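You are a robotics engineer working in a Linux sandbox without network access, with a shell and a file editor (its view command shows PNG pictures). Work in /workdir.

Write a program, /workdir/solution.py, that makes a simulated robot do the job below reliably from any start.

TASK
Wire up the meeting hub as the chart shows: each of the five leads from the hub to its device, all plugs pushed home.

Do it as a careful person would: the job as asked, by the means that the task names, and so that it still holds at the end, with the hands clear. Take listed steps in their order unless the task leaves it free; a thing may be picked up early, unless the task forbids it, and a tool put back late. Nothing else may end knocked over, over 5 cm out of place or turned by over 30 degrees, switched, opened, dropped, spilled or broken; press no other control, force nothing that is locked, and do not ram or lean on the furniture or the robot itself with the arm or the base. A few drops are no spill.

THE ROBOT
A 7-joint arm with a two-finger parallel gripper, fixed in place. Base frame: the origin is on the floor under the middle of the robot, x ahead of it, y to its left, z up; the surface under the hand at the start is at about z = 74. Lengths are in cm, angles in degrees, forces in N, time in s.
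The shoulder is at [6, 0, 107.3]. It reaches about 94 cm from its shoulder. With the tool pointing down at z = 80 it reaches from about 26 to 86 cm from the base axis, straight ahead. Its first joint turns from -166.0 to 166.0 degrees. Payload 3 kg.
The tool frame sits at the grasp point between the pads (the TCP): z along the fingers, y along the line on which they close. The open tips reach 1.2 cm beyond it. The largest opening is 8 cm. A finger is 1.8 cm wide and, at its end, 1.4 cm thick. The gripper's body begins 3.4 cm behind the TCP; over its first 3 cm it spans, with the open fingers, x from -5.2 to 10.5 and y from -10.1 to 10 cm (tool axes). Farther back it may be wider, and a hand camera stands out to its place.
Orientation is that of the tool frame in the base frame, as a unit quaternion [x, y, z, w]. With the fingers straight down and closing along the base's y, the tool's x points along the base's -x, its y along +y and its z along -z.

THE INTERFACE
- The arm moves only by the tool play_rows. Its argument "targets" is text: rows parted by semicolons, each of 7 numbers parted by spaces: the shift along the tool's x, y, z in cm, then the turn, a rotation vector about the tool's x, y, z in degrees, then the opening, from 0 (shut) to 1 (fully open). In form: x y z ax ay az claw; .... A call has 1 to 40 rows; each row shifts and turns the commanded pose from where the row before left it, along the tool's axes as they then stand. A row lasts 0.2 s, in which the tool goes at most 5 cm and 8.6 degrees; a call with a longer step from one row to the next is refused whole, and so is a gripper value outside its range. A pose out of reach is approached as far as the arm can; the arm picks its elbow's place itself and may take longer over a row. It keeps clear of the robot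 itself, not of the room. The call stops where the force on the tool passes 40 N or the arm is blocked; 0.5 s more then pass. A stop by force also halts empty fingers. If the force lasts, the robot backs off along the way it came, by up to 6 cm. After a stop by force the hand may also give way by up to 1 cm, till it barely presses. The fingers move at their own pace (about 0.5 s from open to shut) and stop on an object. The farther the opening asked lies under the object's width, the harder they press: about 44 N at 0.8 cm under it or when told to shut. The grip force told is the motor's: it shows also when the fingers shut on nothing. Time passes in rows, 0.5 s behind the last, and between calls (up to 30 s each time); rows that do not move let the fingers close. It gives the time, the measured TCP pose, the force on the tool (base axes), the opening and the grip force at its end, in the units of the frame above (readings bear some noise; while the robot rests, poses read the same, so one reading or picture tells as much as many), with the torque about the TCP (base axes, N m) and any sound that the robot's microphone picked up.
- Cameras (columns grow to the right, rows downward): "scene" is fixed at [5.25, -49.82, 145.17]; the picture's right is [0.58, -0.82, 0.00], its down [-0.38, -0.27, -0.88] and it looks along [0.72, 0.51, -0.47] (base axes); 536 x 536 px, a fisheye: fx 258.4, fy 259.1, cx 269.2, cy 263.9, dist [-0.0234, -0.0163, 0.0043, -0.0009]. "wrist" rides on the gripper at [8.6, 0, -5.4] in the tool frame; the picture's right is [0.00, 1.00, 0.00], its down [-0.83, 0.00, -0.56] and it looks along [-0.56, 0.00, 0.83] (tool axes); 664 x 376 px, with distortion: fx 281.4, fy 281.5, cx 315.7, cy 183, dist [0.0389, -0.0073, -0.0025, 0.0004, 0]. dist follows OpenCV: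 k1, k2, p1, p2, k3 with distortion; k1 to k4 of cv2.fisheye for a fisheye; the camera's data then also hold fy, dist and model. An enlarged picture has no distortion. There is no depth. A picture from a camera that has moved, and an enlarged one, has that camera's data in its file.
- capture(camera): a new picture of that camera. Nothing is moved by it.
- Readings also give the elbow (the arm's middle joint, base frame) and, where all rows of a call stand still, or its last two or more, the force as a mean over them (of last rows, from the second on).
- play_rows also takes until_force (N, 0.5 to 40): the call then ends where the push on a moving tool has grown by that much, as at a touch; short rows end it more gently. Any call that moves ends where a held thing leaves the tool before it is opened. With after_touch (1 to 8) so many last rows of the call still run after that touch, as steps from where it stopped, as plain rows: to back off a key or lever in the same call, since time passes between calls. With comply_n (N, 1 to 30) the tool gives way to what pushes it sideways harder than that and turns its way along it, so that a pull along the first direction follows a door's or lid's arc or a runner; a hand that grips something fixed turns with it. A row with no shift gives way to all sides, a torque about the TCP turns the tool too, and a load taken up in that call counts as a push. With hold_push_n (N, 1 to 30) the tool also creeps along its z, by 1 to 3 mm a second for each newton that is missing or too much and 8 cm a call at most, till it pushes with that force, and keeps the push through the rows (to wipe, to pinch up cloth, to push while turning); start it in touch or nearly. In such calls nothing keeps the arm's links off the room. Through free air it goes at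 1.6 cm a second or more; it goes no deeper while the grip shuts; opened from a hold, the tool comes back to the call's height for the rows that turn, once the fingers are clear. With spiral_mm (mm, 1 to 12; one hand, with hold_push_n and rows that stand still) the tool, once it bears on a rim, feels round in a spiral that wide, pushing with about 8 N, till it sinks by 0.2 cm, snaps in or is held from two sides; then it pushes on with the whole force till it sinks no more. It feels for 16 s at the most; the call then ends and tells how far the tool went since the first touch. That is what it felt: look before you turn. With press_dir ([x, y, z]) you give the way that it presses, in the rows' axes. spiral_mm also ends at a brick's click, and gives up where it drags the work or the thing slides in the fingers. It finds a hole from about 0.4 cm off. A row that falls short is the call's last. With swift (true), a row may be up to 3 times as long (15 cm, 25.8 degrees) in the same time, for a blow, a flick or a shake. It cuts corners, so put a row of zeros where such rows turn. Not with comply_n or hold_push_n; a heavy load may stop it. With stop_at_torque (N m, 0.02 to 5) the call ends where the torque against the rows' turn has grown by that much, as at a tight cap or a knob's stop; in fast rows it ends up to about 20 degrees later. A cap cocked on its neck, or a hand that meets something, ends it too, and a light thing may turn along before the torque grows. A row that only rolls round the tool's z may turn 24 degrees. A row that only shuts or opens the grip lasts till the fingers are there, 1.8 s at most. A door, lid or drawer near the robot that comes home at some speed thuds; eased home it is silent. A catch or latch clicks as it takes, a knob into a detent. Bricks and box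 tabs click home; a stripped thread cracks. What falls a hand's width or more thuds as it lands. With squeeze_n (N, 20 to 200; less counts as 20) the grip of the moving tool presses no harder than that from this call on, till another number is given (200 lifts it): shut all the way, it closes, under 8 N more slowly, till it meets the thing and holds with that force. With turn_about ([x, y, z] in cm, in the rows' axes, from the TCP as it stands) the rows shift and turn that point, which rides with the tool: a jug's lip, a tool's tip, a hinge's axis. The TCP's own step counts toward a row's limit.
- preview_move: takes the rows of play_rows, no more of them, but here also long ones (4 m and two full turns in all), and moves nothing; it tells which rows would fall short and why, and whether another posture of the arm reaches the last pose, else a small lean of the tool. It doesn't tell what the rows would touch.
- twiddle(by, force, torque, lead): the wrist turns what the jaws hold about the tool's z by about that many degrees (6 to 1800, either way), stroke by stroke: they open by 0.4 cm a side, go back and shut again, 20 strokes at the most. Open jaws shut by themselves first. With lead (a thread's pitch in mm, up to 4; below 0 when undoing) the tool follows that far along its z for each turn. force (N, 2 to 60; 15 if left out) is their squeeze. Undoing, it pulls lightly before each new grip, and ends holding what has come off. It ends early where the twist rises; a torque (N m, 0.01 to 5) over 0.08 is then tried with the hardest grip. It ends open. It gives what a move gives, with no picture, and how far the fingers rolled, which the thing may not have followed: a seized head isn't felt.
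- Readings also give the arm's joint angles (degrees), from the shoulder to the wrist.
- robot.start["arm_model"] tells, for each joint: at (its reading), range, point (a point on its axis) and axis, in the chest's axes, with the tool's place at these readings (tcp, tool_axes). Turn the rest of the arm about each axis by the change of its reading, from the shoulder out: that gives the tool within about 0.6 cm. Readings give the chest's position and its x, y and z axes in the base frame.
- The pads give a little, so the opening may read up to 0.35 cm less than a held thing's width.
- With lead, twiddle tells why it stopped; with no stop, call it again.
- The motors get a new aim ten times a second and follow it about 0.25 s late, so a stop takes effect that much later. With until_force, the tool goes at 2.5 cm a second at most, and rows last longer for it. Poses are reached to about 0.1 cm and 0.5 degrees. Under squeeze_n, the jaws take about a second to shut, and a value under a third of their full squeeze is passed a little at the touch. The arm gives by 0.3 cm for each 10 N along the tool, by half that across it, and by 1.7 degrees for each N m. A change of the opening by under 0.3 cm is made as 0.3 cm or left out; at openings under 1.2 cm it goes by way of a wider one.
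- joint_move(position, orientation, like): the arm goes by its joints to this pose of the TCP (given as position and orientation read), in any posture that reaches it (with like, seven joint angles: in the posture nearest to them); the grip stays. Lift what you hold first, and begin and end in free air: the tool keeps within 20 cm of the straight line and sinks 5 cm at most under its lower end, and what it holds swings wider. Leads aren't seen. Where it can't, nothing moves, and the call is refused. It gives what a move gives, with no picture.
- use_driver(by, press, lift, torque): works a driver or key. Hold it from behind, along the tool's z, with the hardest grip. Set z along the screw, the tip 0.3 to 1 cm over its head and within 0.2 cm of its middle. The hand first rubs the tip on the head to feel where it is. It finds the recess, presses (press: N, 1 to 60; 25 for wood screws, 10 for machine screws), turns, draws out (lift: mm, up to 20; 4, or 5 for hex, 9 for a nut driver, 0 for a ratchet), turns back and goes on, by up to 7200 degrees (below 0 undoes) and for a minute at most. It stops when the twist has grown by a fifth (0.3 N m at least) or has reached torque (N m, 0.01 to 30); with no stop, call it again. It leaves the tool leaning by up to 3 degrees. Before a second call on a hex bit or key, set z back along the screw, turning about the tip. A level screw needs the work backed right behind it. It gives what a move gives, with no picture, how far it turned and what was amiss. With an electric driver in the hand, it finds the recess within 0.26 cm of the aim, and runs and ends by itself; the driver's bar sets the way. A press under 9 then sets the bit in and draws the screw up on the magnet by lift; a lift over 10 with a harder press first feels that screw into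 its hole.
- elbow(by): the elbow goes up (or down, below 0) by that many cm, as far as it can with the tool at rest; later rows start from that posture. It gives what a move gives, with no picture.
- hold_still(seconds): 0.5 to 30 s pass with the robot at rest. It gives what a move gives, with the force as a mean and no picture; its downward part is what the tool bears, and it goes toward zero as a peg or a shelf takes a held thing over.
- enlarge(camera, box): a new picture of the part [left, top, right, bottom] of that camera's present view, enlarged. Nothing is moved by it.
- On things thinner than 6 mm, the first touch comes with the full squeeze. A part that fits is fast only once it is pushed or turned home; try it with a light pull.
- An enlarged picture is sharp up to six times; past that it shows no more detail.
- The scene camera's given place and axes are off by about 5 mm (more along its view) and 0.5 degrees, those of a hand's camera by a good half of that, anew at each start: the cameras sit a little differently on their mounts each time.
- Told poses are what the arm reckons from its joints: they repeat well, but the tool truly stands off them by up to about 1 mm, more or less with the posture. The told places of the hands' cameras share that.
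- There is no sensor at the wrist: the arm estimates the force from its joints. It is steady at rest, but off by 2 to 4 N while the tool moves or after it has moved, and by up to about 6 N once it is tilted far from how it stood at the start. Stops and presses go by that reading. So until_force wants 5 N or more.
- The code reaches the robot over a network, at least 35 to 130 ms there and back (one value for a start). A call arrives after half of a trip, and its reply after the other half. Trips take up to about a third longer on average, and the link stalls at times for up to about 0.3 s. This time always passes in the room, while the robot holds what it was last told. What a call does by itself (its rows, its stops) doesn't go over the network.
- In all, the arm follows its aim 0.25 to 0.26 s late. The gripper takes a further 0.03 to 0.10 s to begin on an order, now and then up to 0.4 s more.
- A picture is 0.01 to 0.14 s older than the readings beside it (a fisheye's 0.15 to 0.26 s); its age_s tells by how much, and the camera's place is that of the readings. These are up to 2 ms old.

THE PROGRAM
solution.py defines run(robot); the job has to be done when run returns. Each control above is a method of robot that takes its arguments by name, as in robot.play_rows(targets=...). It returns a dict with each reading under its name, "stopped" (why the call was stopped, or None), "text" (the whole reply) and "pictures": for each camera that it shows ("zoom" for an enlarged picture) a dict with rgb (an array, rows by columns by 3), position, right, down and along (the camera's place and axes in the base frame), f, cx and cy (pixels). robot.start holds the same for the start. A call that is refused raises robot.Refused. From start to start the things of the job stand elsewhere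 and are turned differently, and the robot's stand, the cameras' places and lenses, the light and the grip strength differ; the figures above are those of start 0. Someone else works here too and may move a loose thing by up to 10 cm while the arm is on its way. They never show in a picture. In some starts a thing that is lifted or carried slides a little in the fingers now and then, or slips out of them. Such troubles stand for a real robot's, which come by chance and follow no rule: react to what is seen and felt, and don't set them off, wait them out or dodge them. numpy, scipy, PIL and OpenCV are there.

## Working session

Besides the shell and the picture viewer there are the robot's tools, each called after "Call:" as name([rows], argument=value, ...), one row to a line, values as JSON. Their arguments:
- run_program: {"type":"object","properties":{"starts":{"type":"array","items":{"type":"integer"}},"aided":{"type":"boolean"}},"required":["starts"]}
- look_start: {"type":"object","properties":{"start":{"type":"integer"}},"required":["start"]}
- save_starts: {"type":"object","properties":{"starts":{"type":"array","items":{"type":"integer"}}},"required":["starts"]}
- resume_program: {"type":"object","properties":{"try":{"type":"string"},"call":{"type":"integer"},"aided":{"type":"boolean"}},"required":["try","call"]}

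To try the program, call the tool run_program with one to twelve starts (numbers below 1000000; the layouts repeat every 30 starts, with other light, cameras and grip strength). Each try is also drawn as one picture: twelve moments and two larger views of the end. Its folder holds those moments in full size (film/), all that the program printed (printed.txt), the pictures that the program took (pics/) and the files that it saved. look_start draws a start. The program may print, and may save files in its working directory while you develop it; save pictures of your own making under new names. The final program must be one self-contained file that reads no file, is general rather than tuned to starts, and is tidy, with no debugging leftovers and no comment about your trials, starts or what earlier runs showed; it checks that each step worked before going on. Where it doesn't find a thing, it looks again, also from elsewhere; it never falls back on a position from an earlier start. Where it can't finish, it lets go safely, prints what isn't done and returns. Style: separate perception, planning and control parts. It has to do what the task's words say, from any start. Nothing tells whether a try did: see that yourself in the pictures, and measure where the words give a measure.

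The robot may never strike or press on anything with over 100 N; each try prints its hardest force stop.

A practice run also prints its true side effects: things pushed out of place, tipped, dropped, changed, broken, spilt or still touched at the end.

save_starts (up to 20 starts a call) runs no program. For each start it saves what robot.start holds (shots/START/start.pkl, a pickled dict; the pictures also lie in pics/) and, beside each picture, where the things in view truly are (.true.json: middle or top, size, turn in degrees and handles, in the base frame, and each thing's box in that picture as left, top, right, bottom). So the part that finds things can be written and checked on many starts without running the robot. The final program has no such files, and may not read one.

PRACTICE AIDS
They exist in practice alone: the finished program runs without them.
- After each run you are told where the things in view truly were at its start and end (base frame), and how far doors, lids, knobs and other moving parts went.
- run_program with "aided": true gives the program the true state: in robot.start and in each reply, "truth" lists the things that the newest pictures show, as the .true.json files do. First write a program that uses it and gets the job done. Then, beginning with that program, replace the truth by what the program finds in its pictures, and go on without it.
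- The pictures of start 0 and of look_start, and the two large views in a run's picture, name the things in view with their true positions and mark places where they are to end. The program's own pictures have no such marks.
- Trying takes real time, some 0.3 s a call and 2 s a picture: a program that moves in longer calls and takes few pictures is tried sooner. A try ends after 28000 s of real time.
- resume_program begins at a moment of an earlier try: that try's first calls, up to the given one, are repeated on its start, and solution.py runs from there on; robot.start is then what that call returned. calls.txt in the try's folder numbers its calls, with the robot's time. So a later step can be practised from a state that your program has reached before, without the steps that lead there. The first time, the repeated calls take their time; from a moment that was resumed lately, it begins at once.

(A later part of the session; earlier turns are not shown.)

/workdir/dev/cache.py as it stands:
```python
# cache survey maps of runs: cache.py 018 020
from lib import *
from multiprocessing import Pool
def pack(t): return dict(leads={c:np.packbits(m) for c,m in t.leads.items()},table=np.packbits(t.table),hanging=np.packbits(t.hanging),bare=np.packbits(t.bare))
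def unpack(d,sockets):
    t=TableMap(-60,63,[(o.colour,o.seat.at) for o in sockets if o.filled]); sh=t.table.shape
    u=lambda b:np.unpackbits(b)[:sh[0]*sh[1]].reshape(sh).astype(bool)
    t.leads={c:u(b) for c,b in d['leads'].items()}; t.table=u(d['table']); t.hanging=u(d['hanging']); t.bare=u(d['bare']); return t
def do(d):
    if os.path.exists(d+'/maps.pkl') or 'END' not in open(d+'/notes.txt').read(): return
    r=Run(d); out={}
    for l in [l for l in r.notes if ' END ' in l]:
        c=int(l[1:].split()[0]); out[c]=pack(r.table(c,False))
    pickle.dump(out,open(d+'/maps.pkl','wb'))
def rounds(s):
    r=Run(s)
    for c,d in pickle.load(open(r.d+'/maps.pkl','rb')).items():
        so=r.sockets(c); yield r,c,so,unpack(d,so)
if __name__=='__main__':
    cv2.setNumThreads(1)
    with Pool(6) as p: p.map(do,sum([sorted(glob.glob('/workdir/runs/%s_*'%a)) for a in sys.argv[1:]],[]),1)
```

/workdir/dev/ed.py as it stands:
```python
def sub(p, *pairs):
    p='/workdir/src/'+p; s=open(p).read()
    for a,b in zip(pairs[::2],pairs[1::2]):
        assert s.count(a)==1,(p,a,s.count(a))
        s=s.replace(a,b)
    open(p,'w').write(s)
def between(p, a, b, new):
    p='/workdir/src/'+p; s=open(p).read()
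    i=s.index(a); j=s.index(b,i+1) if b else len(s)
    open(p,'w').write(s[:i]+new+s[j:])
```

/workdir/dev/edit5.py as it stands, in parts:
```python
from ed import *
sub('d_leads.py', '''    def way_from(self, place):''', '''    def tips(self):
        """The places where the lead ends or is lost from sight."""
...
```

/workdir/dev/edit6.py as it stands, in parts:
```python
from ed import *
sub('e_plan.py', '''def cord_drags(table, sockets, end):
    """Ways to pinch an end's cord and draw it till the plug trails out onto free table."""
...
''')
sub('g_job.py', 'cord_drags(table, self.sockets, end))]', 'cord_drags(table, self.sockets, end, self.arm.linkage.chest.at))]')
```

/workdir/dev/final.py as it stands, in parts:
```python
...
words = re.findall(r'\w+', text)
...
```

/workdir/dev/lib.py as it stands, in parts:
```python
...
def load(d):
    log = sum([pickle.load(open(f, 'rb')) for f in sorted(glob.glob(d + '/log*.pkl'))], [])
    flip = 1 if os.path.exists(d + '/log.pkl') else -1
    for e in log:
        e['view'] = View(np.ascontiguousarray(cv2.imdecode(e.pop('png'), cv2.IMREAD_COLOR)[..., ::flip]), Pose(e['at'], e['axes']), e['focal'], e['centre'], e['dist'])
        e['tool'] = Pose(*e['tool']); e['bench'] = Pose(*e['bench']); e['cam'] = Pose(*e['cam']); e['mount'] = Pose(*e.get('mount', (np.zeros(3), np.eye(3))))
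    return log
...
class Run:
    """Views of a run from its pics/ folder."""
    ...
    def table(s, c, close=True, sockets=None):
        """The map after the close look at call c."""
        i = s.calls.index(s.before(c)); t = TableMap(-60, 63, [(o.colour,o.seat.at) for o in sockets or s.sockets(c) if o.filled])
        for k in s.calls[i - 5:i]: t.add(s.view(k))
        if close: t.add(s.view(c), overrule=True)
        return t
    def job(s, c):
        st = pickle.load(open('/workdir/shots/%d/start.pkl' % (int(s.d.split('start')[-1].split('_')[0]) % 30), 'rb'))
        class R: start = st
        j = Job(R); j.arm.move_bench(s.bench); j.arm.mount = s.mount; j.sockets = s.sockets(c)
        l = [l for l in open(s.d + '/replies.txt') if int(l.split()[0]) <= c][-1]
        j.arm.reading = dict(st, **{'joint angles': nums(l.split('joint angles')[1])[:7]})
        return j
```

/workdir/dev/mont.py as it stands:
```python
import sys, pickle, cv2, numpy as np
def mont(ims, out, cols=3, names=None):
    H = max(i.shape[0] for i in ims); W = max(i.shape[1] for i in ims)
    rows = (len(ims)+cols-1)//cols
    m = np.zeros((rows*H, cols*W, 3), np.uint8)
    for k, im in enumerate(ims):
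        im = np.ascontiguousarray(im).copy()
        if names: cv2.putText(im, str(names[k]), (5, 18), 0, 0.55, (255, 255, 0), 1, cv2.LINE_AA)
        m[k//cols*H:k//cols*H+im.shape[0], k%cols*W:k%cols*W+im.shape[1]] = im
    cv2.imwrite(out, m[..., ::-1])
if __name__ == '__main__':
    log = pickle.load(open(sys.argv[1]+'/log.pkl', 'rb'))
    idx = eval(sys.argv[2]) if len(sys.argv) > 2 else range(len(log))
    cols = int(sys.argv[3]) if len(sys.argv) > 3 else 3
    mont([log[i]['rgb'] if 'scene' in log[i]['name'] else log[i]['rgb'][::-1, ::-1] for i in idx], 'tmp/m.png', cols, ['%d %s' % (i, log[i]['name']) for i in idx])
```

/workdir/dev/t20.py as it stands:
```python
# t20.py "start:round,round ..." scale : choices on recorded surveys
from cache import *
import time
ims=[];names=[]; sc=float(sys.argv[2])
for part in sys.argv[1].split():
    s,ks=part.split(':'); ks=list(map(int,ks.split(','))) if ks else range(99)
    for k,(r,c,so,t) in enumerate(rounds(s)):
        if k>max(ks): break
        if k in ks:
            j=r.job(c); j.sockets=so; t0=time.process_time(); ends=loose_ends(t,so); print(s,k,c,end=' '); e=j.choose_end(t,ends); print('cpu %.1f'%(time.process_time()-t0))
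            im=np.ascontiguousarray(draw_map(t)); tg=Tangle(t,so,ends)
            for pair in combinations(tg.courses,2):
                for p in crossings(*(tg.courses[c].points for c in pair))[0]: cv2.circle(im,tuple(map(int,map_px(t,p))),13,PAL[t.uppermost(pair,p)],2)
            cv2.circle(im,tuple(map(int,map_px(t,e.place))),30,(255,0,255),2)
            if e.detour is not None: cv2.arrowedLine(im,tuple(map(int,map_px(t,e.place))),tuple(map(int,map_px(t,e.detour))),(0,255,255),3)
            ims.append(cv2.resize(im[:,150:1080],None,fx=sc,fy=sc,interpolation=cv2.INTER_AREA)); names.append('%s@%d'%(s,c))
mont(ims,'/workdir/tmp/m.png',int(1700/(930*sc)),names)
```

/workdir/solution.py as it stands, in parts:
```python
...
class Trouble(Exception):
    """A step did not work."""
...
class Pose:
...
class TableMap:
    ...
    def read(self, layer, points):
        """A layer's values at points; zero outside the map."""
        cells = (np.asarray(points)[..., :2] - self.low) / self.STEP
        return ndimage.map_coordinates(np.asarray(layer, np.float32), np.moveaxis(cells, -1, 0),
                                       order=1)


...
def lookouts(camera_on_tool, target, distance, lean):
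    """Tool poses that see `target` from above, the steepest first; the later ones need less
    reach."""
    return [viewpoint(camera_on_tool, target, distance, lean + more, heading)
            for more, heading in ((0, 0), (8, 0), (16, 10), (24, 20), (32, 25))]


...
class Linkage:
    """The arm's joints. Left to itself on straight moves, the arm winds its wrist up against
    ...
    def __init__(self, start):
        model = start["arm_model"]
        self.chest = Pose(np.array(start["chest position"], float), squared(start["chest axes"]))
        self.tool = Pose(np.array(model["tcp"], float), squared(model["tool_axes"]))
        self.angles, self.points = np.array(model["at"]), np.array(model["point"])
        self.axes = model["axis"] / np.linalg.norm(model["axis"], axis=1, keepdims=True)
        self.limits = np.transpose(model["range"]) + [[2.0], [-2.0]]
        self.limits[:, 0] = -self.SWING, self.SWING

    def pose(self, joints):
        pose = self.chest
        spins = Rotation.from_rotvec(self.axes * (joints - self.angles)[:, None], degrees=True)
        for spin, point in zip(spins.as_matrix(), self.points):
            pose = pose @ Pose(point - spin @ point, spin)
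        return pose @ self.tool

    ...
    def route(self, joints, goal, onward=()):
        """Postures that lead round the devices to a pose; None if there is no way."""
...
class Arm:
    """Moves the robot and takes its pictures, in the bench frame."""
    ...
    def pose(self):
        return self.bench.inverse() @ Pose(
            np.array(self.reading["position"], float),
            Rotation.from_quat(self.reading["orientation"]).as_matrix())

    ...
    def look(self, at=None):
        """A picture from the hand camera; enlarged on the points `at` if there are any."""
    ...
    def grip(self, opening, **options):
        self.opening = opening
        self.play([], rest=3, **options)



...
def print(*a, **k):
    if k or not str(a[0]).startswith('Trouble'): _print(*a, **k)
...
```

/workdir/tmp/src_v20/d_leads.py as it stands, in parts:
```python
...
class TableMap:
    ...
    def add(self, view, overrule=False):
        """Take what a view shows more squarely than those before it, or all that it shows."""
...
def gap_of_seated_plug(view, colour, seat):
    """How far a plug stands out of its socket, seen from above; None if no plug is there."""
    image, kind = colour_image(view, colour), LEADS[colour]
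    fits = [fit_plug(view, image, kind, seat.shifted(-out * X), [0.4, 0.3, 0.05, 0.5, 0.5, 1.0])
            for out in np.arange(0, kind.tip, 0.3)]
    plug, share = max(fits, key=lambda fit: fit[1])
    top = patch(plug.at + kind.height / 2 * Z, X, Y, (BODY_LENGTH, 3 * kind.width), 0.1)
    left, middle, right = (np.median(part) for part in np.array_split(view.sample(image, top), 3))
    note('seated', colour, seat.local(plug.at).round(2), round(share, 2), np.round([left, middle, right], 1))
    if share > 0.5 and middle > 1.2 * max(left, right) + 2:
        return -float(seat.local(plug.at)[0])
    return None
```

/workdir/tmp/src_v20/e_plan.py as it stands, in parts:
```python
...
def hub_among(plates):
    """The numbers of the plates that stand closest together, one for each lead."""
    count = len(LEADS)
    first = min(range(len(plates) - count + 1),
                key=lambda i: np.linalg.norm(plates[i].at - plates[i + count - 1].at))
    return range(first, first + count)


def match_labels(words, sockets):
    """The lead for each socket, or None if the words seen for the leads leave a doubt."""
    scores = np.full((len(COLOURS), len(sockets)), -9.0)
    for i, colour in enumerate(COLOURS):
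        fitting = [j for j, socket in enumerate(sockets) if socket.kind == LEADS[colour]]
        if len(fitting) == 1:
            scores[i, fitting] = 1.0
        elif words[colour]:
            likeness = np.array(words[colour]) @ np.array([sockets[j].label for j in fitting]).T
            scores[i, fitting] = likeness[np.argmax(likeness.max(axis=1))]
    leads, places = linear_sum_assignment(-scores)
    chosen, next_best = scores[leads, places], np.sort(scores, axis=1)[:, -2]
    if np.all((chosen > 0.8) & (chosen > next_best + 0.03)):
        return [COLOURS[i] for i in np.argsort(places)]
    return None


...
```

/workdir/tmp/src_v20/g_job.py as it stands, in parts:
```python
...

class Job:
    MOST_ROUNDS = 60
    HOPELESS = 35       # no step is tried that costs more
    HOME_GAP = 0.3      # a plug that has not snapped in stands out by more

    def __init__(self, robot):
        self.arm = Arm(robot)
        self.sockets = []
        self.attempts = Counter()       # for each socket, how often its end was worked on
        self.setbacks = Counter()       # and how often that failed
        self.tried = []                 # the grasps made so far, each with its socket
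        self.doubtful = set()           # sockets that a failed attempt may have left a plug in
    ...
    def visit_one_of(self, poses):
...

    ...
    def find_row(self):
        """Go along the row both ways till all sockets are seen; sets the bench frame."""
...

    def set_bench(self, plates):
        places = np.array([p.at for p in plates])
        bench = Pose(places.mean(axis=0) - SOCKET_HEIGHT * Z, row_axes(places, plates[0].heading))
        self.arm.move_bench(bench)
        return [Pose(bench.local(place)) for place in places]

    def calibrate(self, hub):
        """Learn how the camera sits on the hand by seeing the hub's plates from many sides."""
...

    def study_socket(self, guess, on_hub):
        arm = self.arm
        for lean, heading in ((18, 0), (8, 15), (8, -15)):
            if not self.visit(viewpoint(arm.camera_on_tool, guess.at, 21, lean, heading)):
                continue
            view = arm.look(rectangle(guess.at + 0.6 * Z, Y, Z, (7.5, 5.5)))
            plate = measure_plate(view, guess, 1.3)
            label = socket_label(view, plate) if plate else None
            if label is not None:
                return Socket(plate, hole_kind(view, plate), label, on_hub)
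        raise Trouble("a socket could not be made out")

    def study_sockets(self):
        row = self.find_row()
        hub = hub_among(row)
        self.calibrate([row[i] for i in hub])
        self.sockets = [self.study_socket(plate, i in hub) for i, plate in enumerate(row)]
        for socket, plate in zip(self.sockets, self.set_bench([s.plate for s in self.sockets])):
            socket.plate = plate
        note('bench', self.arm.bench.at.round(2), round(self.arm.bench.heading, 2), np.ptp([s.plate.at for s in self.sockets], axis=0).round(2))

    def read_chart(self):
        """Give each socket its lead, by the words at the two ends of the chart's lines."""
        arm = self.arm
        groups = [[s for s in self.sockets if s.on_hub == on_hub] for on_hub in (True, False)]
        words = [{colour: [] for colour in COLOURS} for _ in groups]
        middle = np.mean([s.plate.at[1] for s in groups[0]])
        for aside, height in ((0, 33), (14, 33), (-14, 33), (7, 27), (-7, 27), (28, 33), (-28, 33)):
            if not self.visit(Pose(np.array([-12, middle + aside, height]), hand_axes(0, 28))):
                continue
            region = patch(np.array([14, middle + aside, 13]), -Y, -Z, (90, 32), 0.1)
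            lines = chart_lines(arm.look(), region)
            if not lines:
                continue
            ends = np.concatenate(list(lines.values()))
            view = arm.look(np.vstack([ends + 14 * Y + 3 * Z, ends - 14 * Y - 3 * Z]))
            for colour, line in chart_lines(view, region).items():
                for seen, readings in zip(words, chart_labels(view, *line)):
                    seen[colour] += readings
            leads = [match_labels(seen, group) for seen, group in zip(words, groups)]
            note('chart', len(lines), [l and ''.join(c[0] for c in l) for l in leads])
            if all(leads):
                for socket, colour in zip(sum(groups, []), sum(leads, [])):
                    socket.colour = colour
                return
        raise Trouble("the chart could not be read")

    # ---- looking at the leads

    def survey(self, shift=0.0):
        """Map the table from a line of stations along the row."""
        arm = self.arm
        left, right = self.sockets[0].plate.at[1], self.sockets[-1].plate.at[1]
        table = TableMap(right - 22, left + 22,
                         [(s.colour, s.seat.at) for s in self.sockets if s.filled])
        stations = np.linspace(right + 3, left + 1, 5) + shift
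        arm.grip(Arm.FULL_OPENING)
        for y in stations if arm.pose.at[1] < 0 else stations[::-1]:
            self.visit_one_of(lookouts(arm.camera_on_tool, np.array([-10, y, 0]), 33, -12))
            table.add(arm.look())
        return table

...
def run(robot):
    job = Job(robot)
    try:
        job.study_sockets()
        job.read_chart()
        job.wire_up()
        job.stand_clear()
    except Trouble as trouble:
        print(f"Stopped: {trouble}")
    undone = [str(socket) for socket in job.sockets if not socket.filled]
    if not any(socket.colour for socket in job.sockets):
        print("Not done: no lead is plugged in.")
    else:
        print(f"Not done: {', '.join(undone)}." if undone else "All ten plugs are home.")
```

```bash
cd /workdir/dev; awk -F'[][ ]' '$2>=485 && $2<=560' ../runs/022_start336/notes.txt | cut -c1-210; grep bench ../runs/022_start336/notes.txt; awk '$1>=512 && $1<=537' ../runs/022_start336/replies.txt | sed 's/| wrist_force.*joint angles/J/; s/| joints allow[^|]*//' | cut -c1-260; sed -n '523,524p' ../runs/022_start336/calls.txt | cut -c1-500; (timeout 400 python cache.py 022);  timeout 200 python t20.py "352:0,1,2,3,4,5,6,7,8 336:11,12,13 325:9,10" 0.6 | cut -c1-200
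```

```text
[485 733s] tangle g<r- w<o+ w<y- | oD 4.6
[488 738s] END the orange lead at its device [-17.4  -7.6   0.6] -3 1111111011
[488 738s] step drag_clear 4.9 1.9 open 1.5 gap 0.0 back 0 None [-21.1  -7.4   1.2] [-28.1  -7.6   1.2] 0
[493 749s] grip 0.3 [-0.02 -0.02 -0.08] [0.4 0.6 2.1] [6.6, 19.9, 0.4, 159.1, 0.2, 1.1, 12.6]
[509 772s] tangle g<r- w<y- | oD 0.0
[512 777s] END the orange lead at its device [-23.9 -12.3   0.6] -68 1111111011
[512 777s] step plug_in 0.5 0.5 open 3.2 gap 0.0 back 1 Hold(lean=28, setback=2.85, cost=0.0) [-24.4 -11.1   1.5] None 3
[520 797s] grip 1.1 [-0.02 -0.02 -0.12] [0.3 1.7 2.2] [39.3, 33.1, -5.7, 158.1, 71.6, -26.2, 25.1]
[522 800s] refused [ 73.  18. -51. 162.  45.   1.   8.]
[524 803s] refused [ 63.  14. -48. 161.  29.   3.  10.]
[526 805s] refused [ 47.  11. -38. 159.  14.   7.  11.]
[528 806s] refused [  3.  11.   0. 152.   0.  17.   3.]
[530 809s] TROUBLE a pose was not reached
[536 822s] visit a place is out of reach
[547 837s] tangle g<r- w<o+ w<y- | oD 3.3
[550 842s] END the orange lead at its device [-14.1 -10.1   0.6] -8 1111111011
[550 842s] step plug_in 1.3 1.3 open 2.8 gap 0.0 back 4 Hold(lean=28, setback=3.05, cost=0.3) [-15.7  -9.9   1.5] None 0
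[557 857s] grip 1.1 [-0.07  0.08 -0.07] [-0.3 -0.5  2.3] [-76.6, 53.6, 59.8, 149.5, -134.7, 43.0, 102.5]
[54 51s] bench [63.07 11.81 74.14] -0.05 [1.100e-01 7.871e+01 7.000e-02]
513 joint_move {} 1 | t: 780.4 | position: [39.91, 0.36, 90.38] J: [-21.0, -19.8, 27.5, 168.1, 1.5, 28.1, 33.3]
514 joint_move {} 1 | t: 784.5 | position: [39.55, 0.46, 87.97] J: [-11.8, 10.4, 28.6, 142.0, 144.3, -31.1, -95.9]
515 joint_move {} 1 | t: 786.2 | position: [39.24, 0.53, 85.69] J: [-13.4, 14.0, 37.4, 149.0, 120.6, -31.0, -57.8]
516 joint_move {} 1 | t: 788.2 | position: [38.66, 0.83, 81.13] J: [24.8, 22.6, 8.1, 155.7, 95.0, -31.1, -3.5]
517 play_rows {} 3 | t: 790.8 | position: [38.62, 0.79, 81.11] J: [24.8, 22.6, 8.1, 155.7, 95.0, -31.2, -3.4] 
518 play_rows {'until_force': 7} 12 | t: 793.8 | position: [38.64, 0.75, 75.92] J: [40.2, 32.3, -6.3, 158.0, 73.5, -25.6, 23.3] 
519 play_rows {'until_force': 6} 10 | t: 795.5 | position: [38.65, 0.74, 75.51] J: [39.3, 33.1, -5.7, 158.1, 71.6, -26.2, 25.1] | stopped in row 6: the force on the tool changed by as much as was asked; the commanded pose now lies on the row's line, as far alo
520 play_rows {'squeeze_n': 200} 3 | t: 796.9 | position: [38.65, 0.74, 75.51] J: [39.3, 33.1, -5.7, 158.1, 71.6, -26.2, 25.1] 
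521 play_rows {'until_force': 8} 8 | t: 800.4 | position: [37.88, 2.07, 81.13] J: [41.1, 22.6, -4.4, 154.9, 102.3, -26.7, -6.2] 
523 play_rows {'until_force': 8} 6 | t: 803.3 | position: [42.96, 2.02, 81.52] J: [6.5, 20.1, 15.0, 142.2, 122.1, -21.5, -75.1] 
525 play_rows {'until_force': 8} 3 | t: 804.6 | position: [44.19, 2.07, 81.63] J: [-7.7, 23.0, 25.7, 136.7, 129.2, -24.7, -95.2] 
527 play_rows {'until_force': 8} 3 | t: 806.0 | position: [45.47, 2.04, 81.74] J: [-18.8, 27.0, 34.2, 131.7, 133.2, -28.4, -111.4] 
529 play_rows {'until_force': 8} 4 | t: 808.0 | position: [47.92, 2.05, 81.81] J: [-10.3, 30.9, 17.4, 118.1, 163.4, -32.7, -161.3] 
530 play_rows {'until_force': 8} 3 | t: 808.8 | position: [47.91, 2.04, 81.8] J: [-10.3, 30.9, 17.4, 118.1, 163.4, -32.7, -161.3] | out of reach, approached as far as the arm can: row 1 (row 1: joint 5, 6 at its end (1 is at the shoulder); short by 3.0 cm and 
531 play_rows {'until_force': 8} 2 | t: 809.8 | position: [47.91, 2.01, 81.18] J: [-10.1, 31.7, 17.2, 118.0, 162.9, -32.0, -160.8] 
532 play_rows {'until_force': 7} 23 | t: 814.1 | position: [47.92, 2.01, 76.89] J: [-14.6, 38.3, 24.3, 118.0, 148.6, -29.4, -147.2] | stopped in row 19: the force on the tool changed by as much as was asked; the commanded pose now lies on the row's line, as fa
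533 play_rows {} 3 | t: 815.5 | position: [47.92, 2.0, 76.89] J: [-14.6, 38.3, 24.3, 118.1, 148.6, -29.4, -147.2] 
534 play_rows {} 3 | t: 816.9 | position: [47.92, 2.0, 76.89] J: [-14.6, 38.3, 24.3, 118.1, 148.6, -29.4, -147.2] 
535 play_rows {'until_force': 8} 8 | t: 819.9 | position: [47.86, 2.01, 82.47] J: [-11.5, 29.8, 18.9, 118.9, 162.2, -32.8, -160.1] | out of reach, approached as far as the arm can: row 3 (row 3: joint 5, 6 at its end (1 is at the shoulder); short by 4.0 cm and
536 play_rows {} 3 | t: 821.5 | position: [47.86, 2.0, 82.47] J: [-11.5, 29.8, 18.9, 118.9, 162.2, -32.8, -160.1] 
537 joint_move {} 1 | t: 826.4 | position: [45.04, -10.52, 88.3] J: [-24.0, -2.7, 9.1, 154.7, 0.4, 29.2, -15.1]
523 804.6 s play_rows
524 806.0 s play_rows
352 0 74 tangle r<g- | oH -1.5 gD -1.5 yD -0.6 yH 1.7 wH 2.4 wD 2.8 oD 3.7 gH 4.6 rD 12.9 rH 13.5 | cpu 1.3
352 1 115 tangle  | oD -1.9 yD -0.6 wD 1.3 oH 1.5 yH 1.9 wH 2.4 gH 4.2 rD 5.0 rH 12.2 | cpu 1.1
352 2 142 tangle  | oD -1.0 wD -0.8 yD -0.6 wH 2.4 oH 3.8 yH 4.1 gH 4.2 rD 4.5 rH 12.2 | cpu 1.2
352 3 187 tangle o<w+ w<o+ | yD -0.6 oD -0.1 wH 1.6 oH 1.7 yH 2.6 gH 3.6 rD 4.4 rH 12.2 | cpu 1.1
352 4 225 tangle o<w+ w<o+ | oD -0.2 yH 1.4 wH 1.6 oH 1.7 gH 3.7 rD 4.5 rH 12.2 | cpu 1.0
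352 5 265 tangle o<w+ w<o+ | oD -0.8 yH -0.6 gH -0.2 rH 0.2 oH 0.5 rD 4.5 | cpu 0.9
352 6 301 tangle w<o-+ o<y+- w<y- | oD -0.8 gH -0.2 rH 0.2 oH 0.5 rD 4.5 | cpu 0.7
352 7 342 tangle o<y+- w<y- | oD -1.1 wD -0.3 gH -0.2 rH 0.2 oH 0.5 rD 4.5 | cpu 0.8
352 8 368 tangle w<o-+ o<y+- w<y- | wD -0.3 gH -0.2 oD 0.2 rH 0.2 oH 0.5 rD 4.5 | cpu 0.9
336 11 488 tangle g<r- w<o+ w<y- | oD 4.6 | cpu 0.3
336 12 512 tangle g<r- w<y- | oD 0.0 | cpu 0.4
336 13 550 tangle g<r- w<o+ w<y- | oD 0.8 | cpu 0.3
325 9 432 tangle g<r+- o<w- o<y- w<y- | gD -1.7 | cpu 0.3
325 10 456 tangle g<r+- o<w- o<y- w<y- | gD -1.7 | cpu 0.3
```

View /workdir/tmp/m.png

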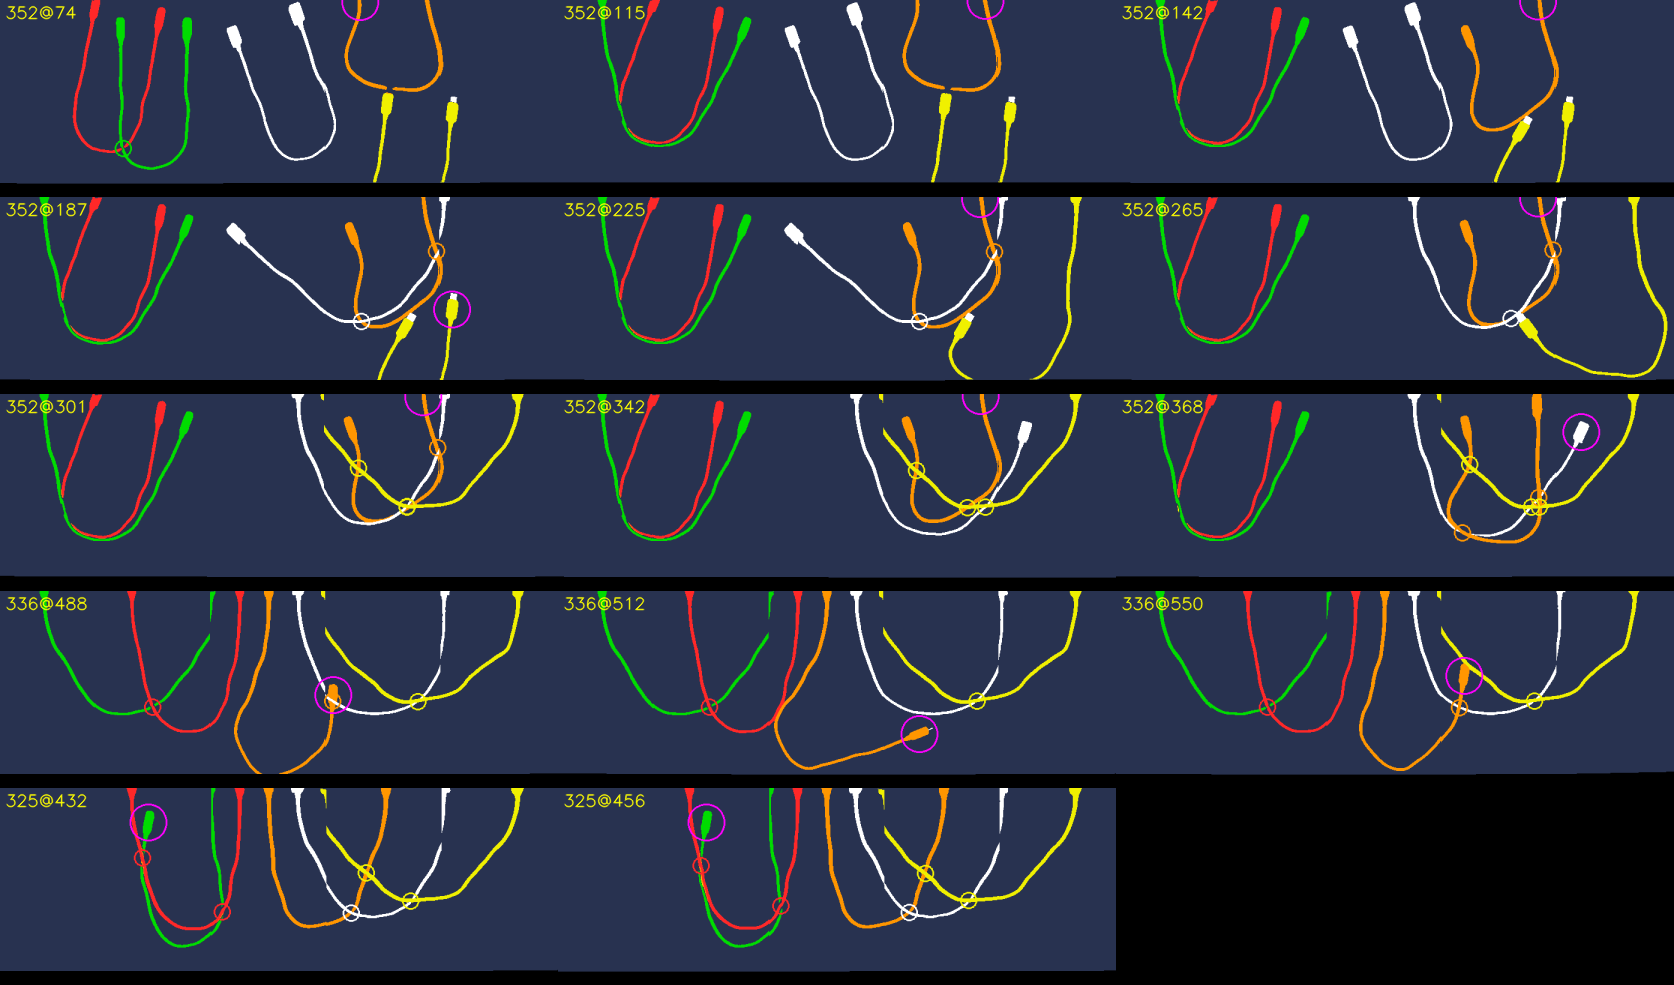

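```bash
cd /workdir; cat src/*.py > solution.py; cat >> solution.py <<'EOF'

def note(*a): print(*a)
def run(robot):
    arm = Arm(robot)
    def go(j):
        j = np.array(j, float); p = arm.bench @ arm.linkage.pose(j)
        try:
            r = robot.joint_move(position=p.at.tolist(), like=j.tolist(), orientation=Rotation.from_matrix(p.axes).as_quat().tolist())
            arm.reading = r; arm.aim = arm.pose; print('ok', r['position'], r['joint angles'])
        except robot.Refused as e: print('REFUSED', j, str(e)[:400])
    for j in ([-21.0, -19.8, 27.5, 168.1, 1.5, 28.1, 33.3], [-11.8, 10.4, 28.6, 142.0, 144.3, -31.1, -95.9], [-13.4, 14.0, 37.4, 149.0, 120.6, -31.0, -57.8], [24.8, 22.6, 8.1, 155.7, 95.0, -31.1, -3.5], [41.1, 22.6, -4.4, 154.9, 102.3, -26.7, -6.2]): go(j)
    arm.grip(1.1)
    for j in ([73, 18, -51, 162, 45, 1, 8], [63, 14, -48, 161, 29, 3, 10], [47, 11, -38, 159, 14, 7, 11], [3, 11, 0, 152, 0, 17, 3]): go(j)
    print(robot.start['arm_model']['range'])
EOF
sed -n '1,4p;520,523p' runs/022_start336/calls.txt
```

```text
1 1.3 s joint_move
2 1.3 s enlarge
3 1.4 s enlarge
4 1.5 s enlarge
520 796.9 s play_rows
521 800.4 s play_rows
522 803.3 s play_rows
523 804.6 s play_rows
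```

Call:
resume_program(try="022_start336", call=1)

```text
start 336: the program crashed; ended at 1 s after 0 calls; force stops 0; side effects: none; picture: runs/023_start336/film.png
truly, at the start (base frame, cm): green lead middle [38.5, 36.4, 74.3]; green plug middle [53.6, 35.5, 74.6], turned -115.0 degrees; green plug middle [49.0, 25.5, 74.6], turned -115.0 degrees; red lead middle [43.5, 54.4, 74.3]; red plug middle [58.2, 58.2, 74.6], turned -97.0 degrees; red plug middle [56.9, 47.3, 74.6], turned -97.0 degrees; orange lead middle [31.5, 9.4, 74.0]; orange plug middle [45.4, 15.3, 74.6], turned -88.0 degrees; orange plug middle [45.7, 4.4, 74.6], turned -88.0 degrees; white lead middle [42.0, 8.3, 74.4]; white plug middle [51.1, 19.6, 74.5], turned -60.0 degrees; white plug middle [56.6, 10.1, 74.5], turned -60.0 degrees; yellow lead middle [32.6, -13.4, 74.1]; yellow plug middle [41.9, -1.5, 74.6], turned -60.0 degrees; yellow plug middle [47.5, -11.0, 74.6], turned -60.0 degrees
truly, at the end (base frame, cm): green lead middle [38.5, 36.4, 74.3]; green plug middle [53.6, 35.5, 74.6], turned -115.0 degrees; green plug middle [49.0, 25.5, 74.6], turned -115.0 degrees; red lead middle [43.5, 54.4, 74.3]; red plug middle [58.2, 58.2, 74.6], turned -97.0 degrees; red plug middle [56.9, 47.3, 74.6], turned -97.0 degrees; orange lead middle [31.5, 9.4, 74.0]; orange plug middle [45.4, 15.3, 74.6], turned -88.0 degrees; orange plug middle [45.7, 4.4, 74.6], turned -88.0 degrees; white lead middle [42.0, 8.3, 74.4]; white plug middle [51.1, 19.6, 74.5], turned -60.0 degrees; white plug middle [56.6, 10.1, 74.5], turned -60.0 degrees; yellow lead middle [32.6, -13.4, 74.1]; yellow plug middle [41.9, -1.5, 74.6], turned -60.0 degrees; yellow plug middle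 [47.5, -11.0, 74.6], turned -60.0 degrees
Traceback (most recent call last):
  File "solution.py", line 2073, in run
    arm = Arm(robot)
  File "solution.py", line 1416, in __init__
    self.lens = View.of(robot.start["pictures"]["wrist"])
                        ~~~~~~~~~~~~~~~~~~~~~~~^^^^^^^^^
KeyError: 'wrist'
```

Call:
resume_program(try="022_start336", call=0)

```text
refused: call: 1 to 606 in that try
```

```bash
cd /workdir; python - <<'EOF'
import pickle, numpy as np
st=pickle.load(open('shots/6/start.pkl','rb'))
keep={k:st[k] for k in ('arm_model','chest position','chest axes')}
s=open('solution.py').read()
s=s.replace('''    arm = Arm(robot)
    def go(j):''','''    arm = Arm.__new__(Arm); arm.robot = robot; arm.reading = robot.start; arm.bench = Pose(); arm.sounds = []; arm.opening = 8
    arm.linkage = Linkage(%r)
    def go(j):''' % keep).replace("    print(robot.start['arm_model']['range'])\n","")
open('solution.py','w').write(s); print(st['arm_model']['range'])
EOF
```

```text
[[-164.0, 164.0], [-99.0, 99.0], [-164.0, 164.0], [6.0, 174.0], [-164.0, 164.0], [-33.0, 179.0], [-209.0, 119.0]]
```

Call:
resume_program(try="022_start336", call=1)

```text
start 336: the program ran to its end; ended at 21 s after 10 calls; force stops 0; side effects: none; picture: runs/024_start336/film.png
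truly, at the start (base frame, cm): green lead middle [38.5, 36.4, 74.3]; green plug middle [53.6, 35.5, 74.6], turned -115.0 degrees; green plug middle [49.0, 25.5, 74.6], turned -115.0 degrees; red lead middle [43.5, 54.4, 74.3]; red plug middle [58.2, 58.2, 74.6], turned -97.0 degrees; red plug middle [56.9, 47.3, 74.6], turned -97.0 degrees; orange lead middle [31.5, 9.4, 74.0]; orange plug middle [45.4, 15.3, 74.6], turned -88.0 degrees; orange plug middle [45.7, 4.4, 74.6], turned -88.0 degrees; white lead middle [42.0, 8.3, 74.4]; white plug middle [51.1, 19.6, 74.5], turned -60.0 degrees; white plug middle [56.6, 10.1, 74.5], turned -60.0 degrees; yellow lead middle [32.6, -13.4, 74.1]; yellow plug middle [41.9, -1.5, 74.6], turned -60.0 degrees; yellow plug middle [47.5, -11.0, 74.6], turned -60.0 degrees
truly, at the end (base frame, cm): green lead middle [38.5, 36.4, 74.3]; green plug middle [53.6, 35.5, 74.6], turned -115.0 degrees; green plug middle [49.0, 25.5, 74.6], turned -115.0 degrees; red lead middle [43.5, 54.4, 74.3]; red plug middle [58.2, 58.2, 74.6], turned -97.0 degrees; red plug middle [56.9, 47.3, 74.6], turned -97.0 degrees; orange lead middle [31.5, 9.4, 74.0]; orange plug middle [45.4, 15.3, 74.6], turned -88.0 degrees; orange plug middle [45.7, 4.4, 74.6], turned -88.0 degrees; white lead middle [42.0, 8.3, 74.4]; white plug middle [51.1, 19.6, 74.5], turned -60.0 degrees; white plug middle [56.6, 10.1, 74.5], turned -60.0 degrees; yellow lead middle [32.6, -13.4, 74.1]; yellow plug middle [41.9, -1.5, 74.6], turned -60.0 degrees; yellow plug middle [47.5, -11.0, 74.6], turned -60.0 degrees; wiring chart middle [88.6, 15.0, 87.3], turned -90.0 degrees
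ok [39.8, 0.37, 90.35] [-20.8, -19.8, 27.2, 168.1, 1.5, 28.3, 33.1]
ok [39.53, 0.48, 87.99] [-15.3, 10.8, 32.7, 142.3, 142.4, -31.5, -93.9]
ok [39.21, 0.52, 85.68] [-13.0, 14.1, 36.9, 148.7, 121.3, -31.1, -58.4]
ok [38.66, 0.77, 81.03] [24.4, 22.6, 8.3, 155.7, 94.9, -31.0, -3.3]
ok [37.84, 2.16, 81.15] [40.8, 22.7, -4.0, 154.7, 102.7, -27.0, -6.4]
ok [43.23, 2.52, 81.57] [73.4, 18.2, -51.2, 161.9, 45.6, 1.1, 7.6]
ok [44.79, 2.25, 81.99] [62.2, 13.7, -47.4, 161.1, 28.2, 2.8, 10.4]
ok [45.91, 2.13, 82.01] [46.1, 10.9, -37.4, 158.9, 12.3, 7.3, 12.2]
ok [47.93, 2.25, 81.79] [3.3, 10.9, -0.2, 152.0, 0.6, 17.1, 2.4]
```

```bash
cd /workdir; cp tmp/final_v20.py solution.py; cd dev; cat > t21.py <<'EOF'
from lib import *
import time
for s,c,js in (('336',535,[[-11.5, 29.8, 18.9, 118.9, 162.2, -32.8, -160.1],[-14.6, 38.3, 24.3, 118.1, 148.6, -29.4, -147.2]]),('319',607,[[4.3, 30.8, 17.5, 118.3, 163.3, -32.8, -146.4],[0.7, 39.4, 23.7, 117.9, 147.6, -28.6, -131.3]])):
    j=Run(sorted(glob.glob('/workdir/runs/02[12]_start%s'%s))[0]).job(c); a=j.arm
    for q in js:
        q=np.array(q); t0=time.time()
        print(s, a.linkage.pose(q).at.round(1), [''.join('-' if (r:=a.linkage.route(q,p)) is None else str(len(r)) for p in lookouts(a.camera_on_tool,np.array([-10,y,0]),33,-12)) for y in np.linspace(-35,41.5,5)], round(time.time()-t0))
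EOF
timeout 500 python t21.py; grep -h -c "visit" ../runs/02[012]*/notes.txt | tr '\n' ' '; grep -h "visit" ../runs/02[012]*/notes.txt | sed 's/^[^]]*\] //' | sort | uniq -c
```

```text
336 [-15.2  -9.8 -65.7] ['-----', '-----', '-----', '-----', '-----'] 6
336 [-15.2  -9.8 -71.3] ['-----', '-----', '-----', '-----', '-----'] 6
319 [-12.2  15.6 -66.3] ['-----', '-----', '-----', '-----', '-----'] 6
319 [-12.1  15.6 -72.2] ['-----', '-----', '-----', '-----', '-----'] 5
1 4 0 0 3 4 0 1 2 7 5 4 3 1 2 7 5 4 1 6 3 3 4 3 4 5 2 1 1 3 6 3 1 1 1 1     102 visit a place is out of reach
```

```bash
cd /workdir/dev; sed -i 's/j.arm.move_bench(s.bench)/j.arm.move_bench(j.arm.bench.inverse() @ s.bench)/' lib.py; timeout 500 python t21.py
```

```text
336 [-15.2  -9.8   8.3] ['-2145', '-2255', '5-154', '5--52', '55--4'] 2
336 [-15.2  -9.8   2.7] ['22225', '22252', '22252', '22222', '22211'] 2
319 [-12.2  15.6   7.7] ['---35', '--355', '---53', '---22', '---35'] 2
319 [-12.1  15.6   1.8] ['3-251', '-3354', '-3554', '12222', '22222'] 3
```

```bash
cd /workdir/dev; python - <<'EOF'
import glob,re,numpy as np,collections
def nums(s): return [float(v) for v in re.findall(r'-?\d+\.?\d*(?:e[-+]\d+)?', s)]
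D=collections.defaultdict(list); F=[]; P=[]; G=collections.defaultdict(list)
for f in glob.glob('/workdir/runs/02[012]*/notes.txt'):
    for l in open(f):
        b=l.split('] ',1)[-1]
        if b.startswith('seated'): D[b.split()[1]].append(nums(b))
        if b.startswith('fit'): F.append(nums(b)[0])
        if b.startswith('push'): P.append(nums(b)[1])
for c,v in D.items():
    v=np.array(v); m=v[:,5]-(1.2*np.maximum(v[:,4],v[:,6])+2)
    print(c,len(v),'x',np.percentile(v[:,0],[0,5,50,95,100]).round(2),'share',np.sort(v[:,3])[:4],'margin',np.sort(m)[:4].round(1),np.median(v[:,4:7],axis=0))
print(np.sort(F)[:10], np.percentile(P,[0,1,50]))
EOF
```

```text
green 72 x [-0.85 -0.02  0.09  0.18  0.23] share [0.14 0.17 0.64 0.72] margin [-2.  -2.  14.9 15. ] [ 0.   21.3   0.15]
red 72 x [-0.07 -0.04  0.11  0.18  0.23] share [0.   0.05 0.84 0.84] margin [-2.  -2.  26.8 27.3] [ 0.  36.6  0. ]
orange 72 x [-0.08 -0.03  0.07  0.16  0.26] share [0.03 0.07 0.85 0.87] margin [-2.  -2.  29.3 29.8] [ 0.  37.8  0. ]
white 72 x [-0.44  0.01  0.09  0.16  0.2 ] share [0.43 0.53 0.64 0.74] margin [-3.5 -3.4  1.1  1.2] [ 7.  12.9  7.3]
yellow 70 x [-0.02  0.01  0.1   0.17  0.2 ] share [0.82 0.83 0.84 0.85] margin [24.4 24.6 26.  26.2] [ 0.   31.85  0.  ]
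[0.37 0.37 0.37 0.42 0.42 0.44 0.45 0.46 0.46 0.47] [-29.8 -26.2 -13.4]
```

```bash
cd /workdir/dev; python - <<'EOF'
import glob,re,numpy as np,collections
def nums(s): return [float(v) for v in re.findall(r'-?\d+\.?\d*(?:e[-+]\d+)?', s)]
D=collections.defaultdict(list)
for f in sorted(glob.glob('/workdir/runs/02[012]*/notes.txt')):
    for l in open(f):
        b=l.split('] ',1)[-1]
        if b.startswith('END'): c=b.split()[2]
        if b.startswith('step') and 'Hold' in b: h=re.search(r'lean=(\d+), setback=([\d.]+)',b).groups()
        if b.startswith('fit'): D[c,h[0]].append((nums(b)[0],f.split('/')[-2][-3:]+':'+l[1:].split()[0],h[1]))
for k,v in sorted(D.items()): print(k,len(v),np.median([x[0] for x in v]),sorted(v)[:5])
EOF
```

```text
('green', '15') 34 0.675 [(0.53, '272:524', '2.1'), (0.57, '276:313', '2.1'), (0.59, '274:485', '2.4'), (0.6, '329:383', '2.1'), (0.61, '313:388', '2.1')]
('green', '28') 38 0.53 [(0.46, '300:525', '2.85'), (0.47, '283:128', '2.85'), (0.48, '319:518', '2.85'), (0.49, '320:224', '2.85'), (0.49, '331:321', '2.85')]
('orange', '15') 35 0.67 [(0.53, '316:443', '2.4'), (0.54, '280:168', '2.1'), (0.56, '275:707', '2.1'), (0.57, '282:129', '2.1'), (0.58, '320:390', '2.1')]
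('orange', '28') 39 0.57 [(0.47, '326:457', '2.85'), (0.47, '344:510', '2.85'), (0.5, '285:208', '2.85'), (0.51, '276:568', '2.85'), (0.51, '281:477', '2.85')]
('red', '15') 35 0.67 [(0.37, '275:808', '2.1'), (0.37, '275:868', '2.1'), (0.55, '347:343', '2.1'), (0.57, '316:364', '2.4'), (0.6, '320:467', '2.1')]
('red', '28') 41 0.54 [(0.45, '281:410', '2.85'), (0.46, '344:388', '2.85'), (0.47, '280:364', '2.85'), (0.47, '283:369', '2.85'), (0.48, '285:538', '2.85')]
('white', '15') 26 0.59 [(0.37, '275:746', '2.1'), (0.42, '358:127', '2.4'), (0.49, '285:462', '2.1'), (0.51, '305:417', '2.1'), (0.53, '281:207', '2.1')]
('white', '28') 47 0.58 [(0.44, '316:252', '2.85'), (0.47, '302:580', '2.85'), (0.47, '316:294', '2.85'), (0.47, '320:348', '2.85'), (0.47, '353:431', '2.85')]
('yellow', '15') 31 0.7 [(0.42, '280:400', '2.1'), (0.62, '273:471', '2.1'), (0.63, '274:316', '2.1'), (0.65, '329:160', '2.1'), (0.65, '352:278', '2.1')]
('yellow', '28') 41 0.66 [(0.54, '315:205', '3.05'), (0.57, '277:283', '2.85'), (0.58, '319:207', '2.85'), (0.59, '347:114', '2.85'), (0.6, '276:462', '2.85')]
```

```bash
cd /workdir; cat > /tmp/e.py <<'EOF'
import sys; sys.path.insert(0,'/workdir/dev')
from ed import *
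sub('d_leads.py','1.2 * max(left, right) + 2:','1.2 * max(left, right) + 1:')
sub('e_plan.py','        elif words[colour]:\n','        elif fitting and words[colour]:\n')
sub('g_job.py','''            self.visit_one_of(lookouts(arm.camera_on_tool, np.array([-10, y, 0]), 33, -12))
            table.add(arm.look())
''','''            if any(map(self.visit, lookouts(arm.camera_on_tool, np.array([-10, y, 0]), 33, -12))):
                table.add(arm.look())
''','''    def study_socket(self, guess, on_hub):
        arm = self.arm
''','''    def study_socket(self, guess, on_hub, distance):
        """Measure a socket, and read its kind and its label."""
        arm = self.arm
''','guess.at, 21, lean, heading)','guess.at, distance, lean, heading)',
'''        """Give each socket its lead, by the words at the two ends of the chart's lines."""
''','''        """Give each socket its lead, by the words at the two ends of the chart's lines. Tells
        whether they all matched a label."""
''','''                    socket.colour = colour
                return
        raise Trouble("the chart could not be read")
''','''                    socket.colour = colour
                return True
        return False

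    def learn_wiring(self):
        """Find the sockets, and the lead that belongs in each."""
        row = self.find_row()
        hub = hub_among(row)
        self.calibrate([row[i] for i in hub])
        for distance in (21, 19):
            sockets = [self.study_socket(plate, i in hub, distance) for i, plate in enumerate(row)]
            row = self.set_bench([socket.plate for socket in sockets])
            self.sockets = [replace(socket, plate=plate) for socket, plate in zip(sockets, row)]
            note('bench', self.arm.bench.at.round(2), round(self.arm.bench.heading, 2), np.ptp([s.plate.at for s in self.sockets], axis=0).round(2))
            if self.read_chart():
                return
        raise Trouble("the chart could not be read")
''','''        job.study_sockets()
        job.read_chart()
''','''        job.learn_wiring()
''','''    def set_bench(self, plates):
''','''    def set_bench(self, plates):
        """Lay the bench frame along a row of plates. Gives them in the new frame."""
''','''class Job:
''','''class Job:
    """Looks, chooses a step and makes it, round after round, till all plugs are home."""

''')
between('g_job.py','    def study_sockets(self):','    def read_chart(self):','')
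EOF
python /tmp/e.py; python dev/final.py; cp solution.py tmp/final_v21.py; cp -r src tmp/src_v21; grep -n -E "note|truth|open\(|pickle|start [0-9]" solution.py; sed -n '/^class Job/,/# ---- taking/p' solution.py | sed -n '60,175p'; python -c "import runpy; runpy.run_path('solution.py')"
```

```text
2058 lines
                    middle = middle + 16 * outward
            row = line_up(plates)
            if len(row) == 2 * len(LEADS):
                return self.set_bench(row)
        raise Trouble("not all ten sockets were found")

    def set_bench(self, plates):
        """Lay the bench frame along a row of plates. Gives them in the new frame."""
        places = np.array([p.at for p in plates])
        bench = Pose(places.mean(axis=0) - SOCKET_HEIGHT * Z, row_axes(places, plates[0].heading))
        self.arm.move_bench(bench)
        return [Pose(bench.local(place)) for place in places]

    def calibrate(self, hub):
        """Learn how the camera sits on the hand by seeing the hub's plates from many sides."""
        arm, sightings, middle = self.arm, [], np.mean([p.at for p in hub], axis=0)
        for aside, *stance in ((0, 40, 10, 0, 0), (0, 32, 10, 0, 55), (14, 30, 5, 0, 0),
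                               (0, 23, 20, -33, 0), (0, 20, 25, 0, 0), (0, 23, 20, 33, 0),
                               (-14, 30, 5, 0, 0), (0, 32, 10, 0, -55)):
            if not self.visit(viewpoint(arm.camera_on_tool, middle + aside * Y, *stance)):
                continue
            view = arm.look(rectangle(middle, Y, Z, (24, 5)))
            plates = [measure_plate(view, guess, 1.3) for guess in hub]
            sightings += [(view.camera, i, view.camera.local(plate.at))
                          for i, plate in enumerate(plates) if plate]
        if len(sightings) < 3 * len(hub):
            raise Trouble("the hub's sockets could not be measured")
        arm.mount, miss = calibrate_mount(sightings, [p.at for p in hub])
        if miss > 0.1:
            raise Trouble("the views of the hub don't agree")

    def study_socket(self, guess, on_hub, distance):
        """Measure a socket, and read its kind and its label."""
        arm = self.arm
        for lean, heading in ((18, 0), (8, 15), (8, -15)):
            if not self.visit(viewpoint(arm.camera_on_tool, guess.at, distance, lean, heading)):
                continue
            view = arm.look(rectangle(guess.at + 0.6 * Z, Y, Z, (7.5, 5.5)))
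            plate = measure_plate(view, guess, 1.3)
            label = socket_label(view, plate) if plate else None
            if label is not None:
                return Socket(plate, hole_kind(view, plate), label, on_hub)
        raise Trouble("a socket could not be made out")

    def read_chart(self):
        """Give each socket its lead, by the words at the two ends of the chart's lines. Tells
        whether they all matched a label."""
        arm = self.arm
        groups = [[s for s in self.sockets if s.on_hub == on_hub] for on_hub in (True, False)]
        words = [{colour: [] for colour in COLOURS} for _ in groups]
        middle = np.mean([s.plate.at[1] for s in groups[0]])
        for aside, height in ((0, 33), (14, 33), (-14, 33), (7, 27), (-7, 27), (28, 33), (-28, 33)):
            if not self.visit(Pose(np.array([-12, middle + aside, height]), hand_axes(0, 28))):
                continue
            region = patch(np.array([14, middle + aside, 13]), -Y, -Z, (90, 32), 0.1)
            lines = chart_lines(arm.look(), region)
            if not lines:
                continue
            ends = np.concatenate(list(lines.values()))
            view = arm.look(np.vstack([ends + 14 * Y + 3 * Z, ends - 14 * Y - 3 * Z]))
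            for colour, line in chart_lines(view, region).items():
                for seen, readings in zip(words, chart_labels(view, *line)):
                    seen[colour] += readings
            leads = [match_labels(seen, group) for seen, group in zip(words, groups)]
            if all(leads):
                for socket, colour in zip(sum(groups, []), sum(leads, [])):
                    socket.colour = colour
                return True
        return False

    def learn_wiring(self):
        """Find the sockets, and the lead that belongs in each."""
        row = self.find_row()
        hub = hub_among(row)
        self.calibrate([row[i] for i in hub])
        for distance in (21, 19):
            sockets = [self.study_socket(plate, i in hub, distance) for i, plate in enumerate(row)]
            row = self.set_bench([socket.plate for socket in sockets])
            self.sockets = [replace(socket, plate=plate) for socket, plate in zip(sockets, row)]
            if self.read_chart():
                return
        raise Trouble("the chart could not be read")

    # ---- looking at the leads

    def survey(self, shift=0.0):
        """Map the table from a line of stations along the row."""
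        arm = self.arm
        left, right = self.sockets[0].plate.at[1], self.sockets[-1].plate.at[1]
        table = TableMap(right - 22, left + 22,
                         [(s.colour, s.seat.at) for s in self.sockets if s.filled])
        stations = np.linspace(right + 3, left + 1, 5) + shift
        arm.grip(Arm.FULL_OPENING)
        for y in stations if arm.pose.at[1] < 0 else stations[::-1]:
            if any(map(self.visit, lookouts(arm.camera_on_tool, np.array([-10, y, 0]), 33, -12))):
                table.add(arm.look())
        return table

    def look_closely(self, table, end):
        """Look straight down on an end, and bring the map and the end up to date."""
        arm, middle = self.arm, np.array([min(end.place[0] - 1, -6), end.place[1], 0])
        self.visit_one_of(lookouts(arm.camera_on_tool, middle + 11 * X, 37, -16))
        table.add(arm.look(rectangle(middle, X, Y, (15, 26))), overrule=True)
        near = [p for p in find_plugs(table, end.socket.colour, slack=0.25)
                if np.linalg.norm(p.at - end.place) < 3 and p.at[0] < -1.9]
        if near:
            plug = min(near, key=lambda p: np.linalg.norm(p.at - end.place))
            return replace(end, place=plug.at, plug=plug)
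        return replace(end, plug=None)

    def gap_at(self, socket):
        """How far the plug stands out of a socket; None if there is none."""
        arm, seat = self.arm, socket.seat
        for aside in (0, 3):
            self.visit_one_of(lookouts(arm.camera_on_tool, seat.at + [9, aside, 0], 33, -16))
            view = arm.look(rectangle(seat.at, X, Y, (8, 7)))
```

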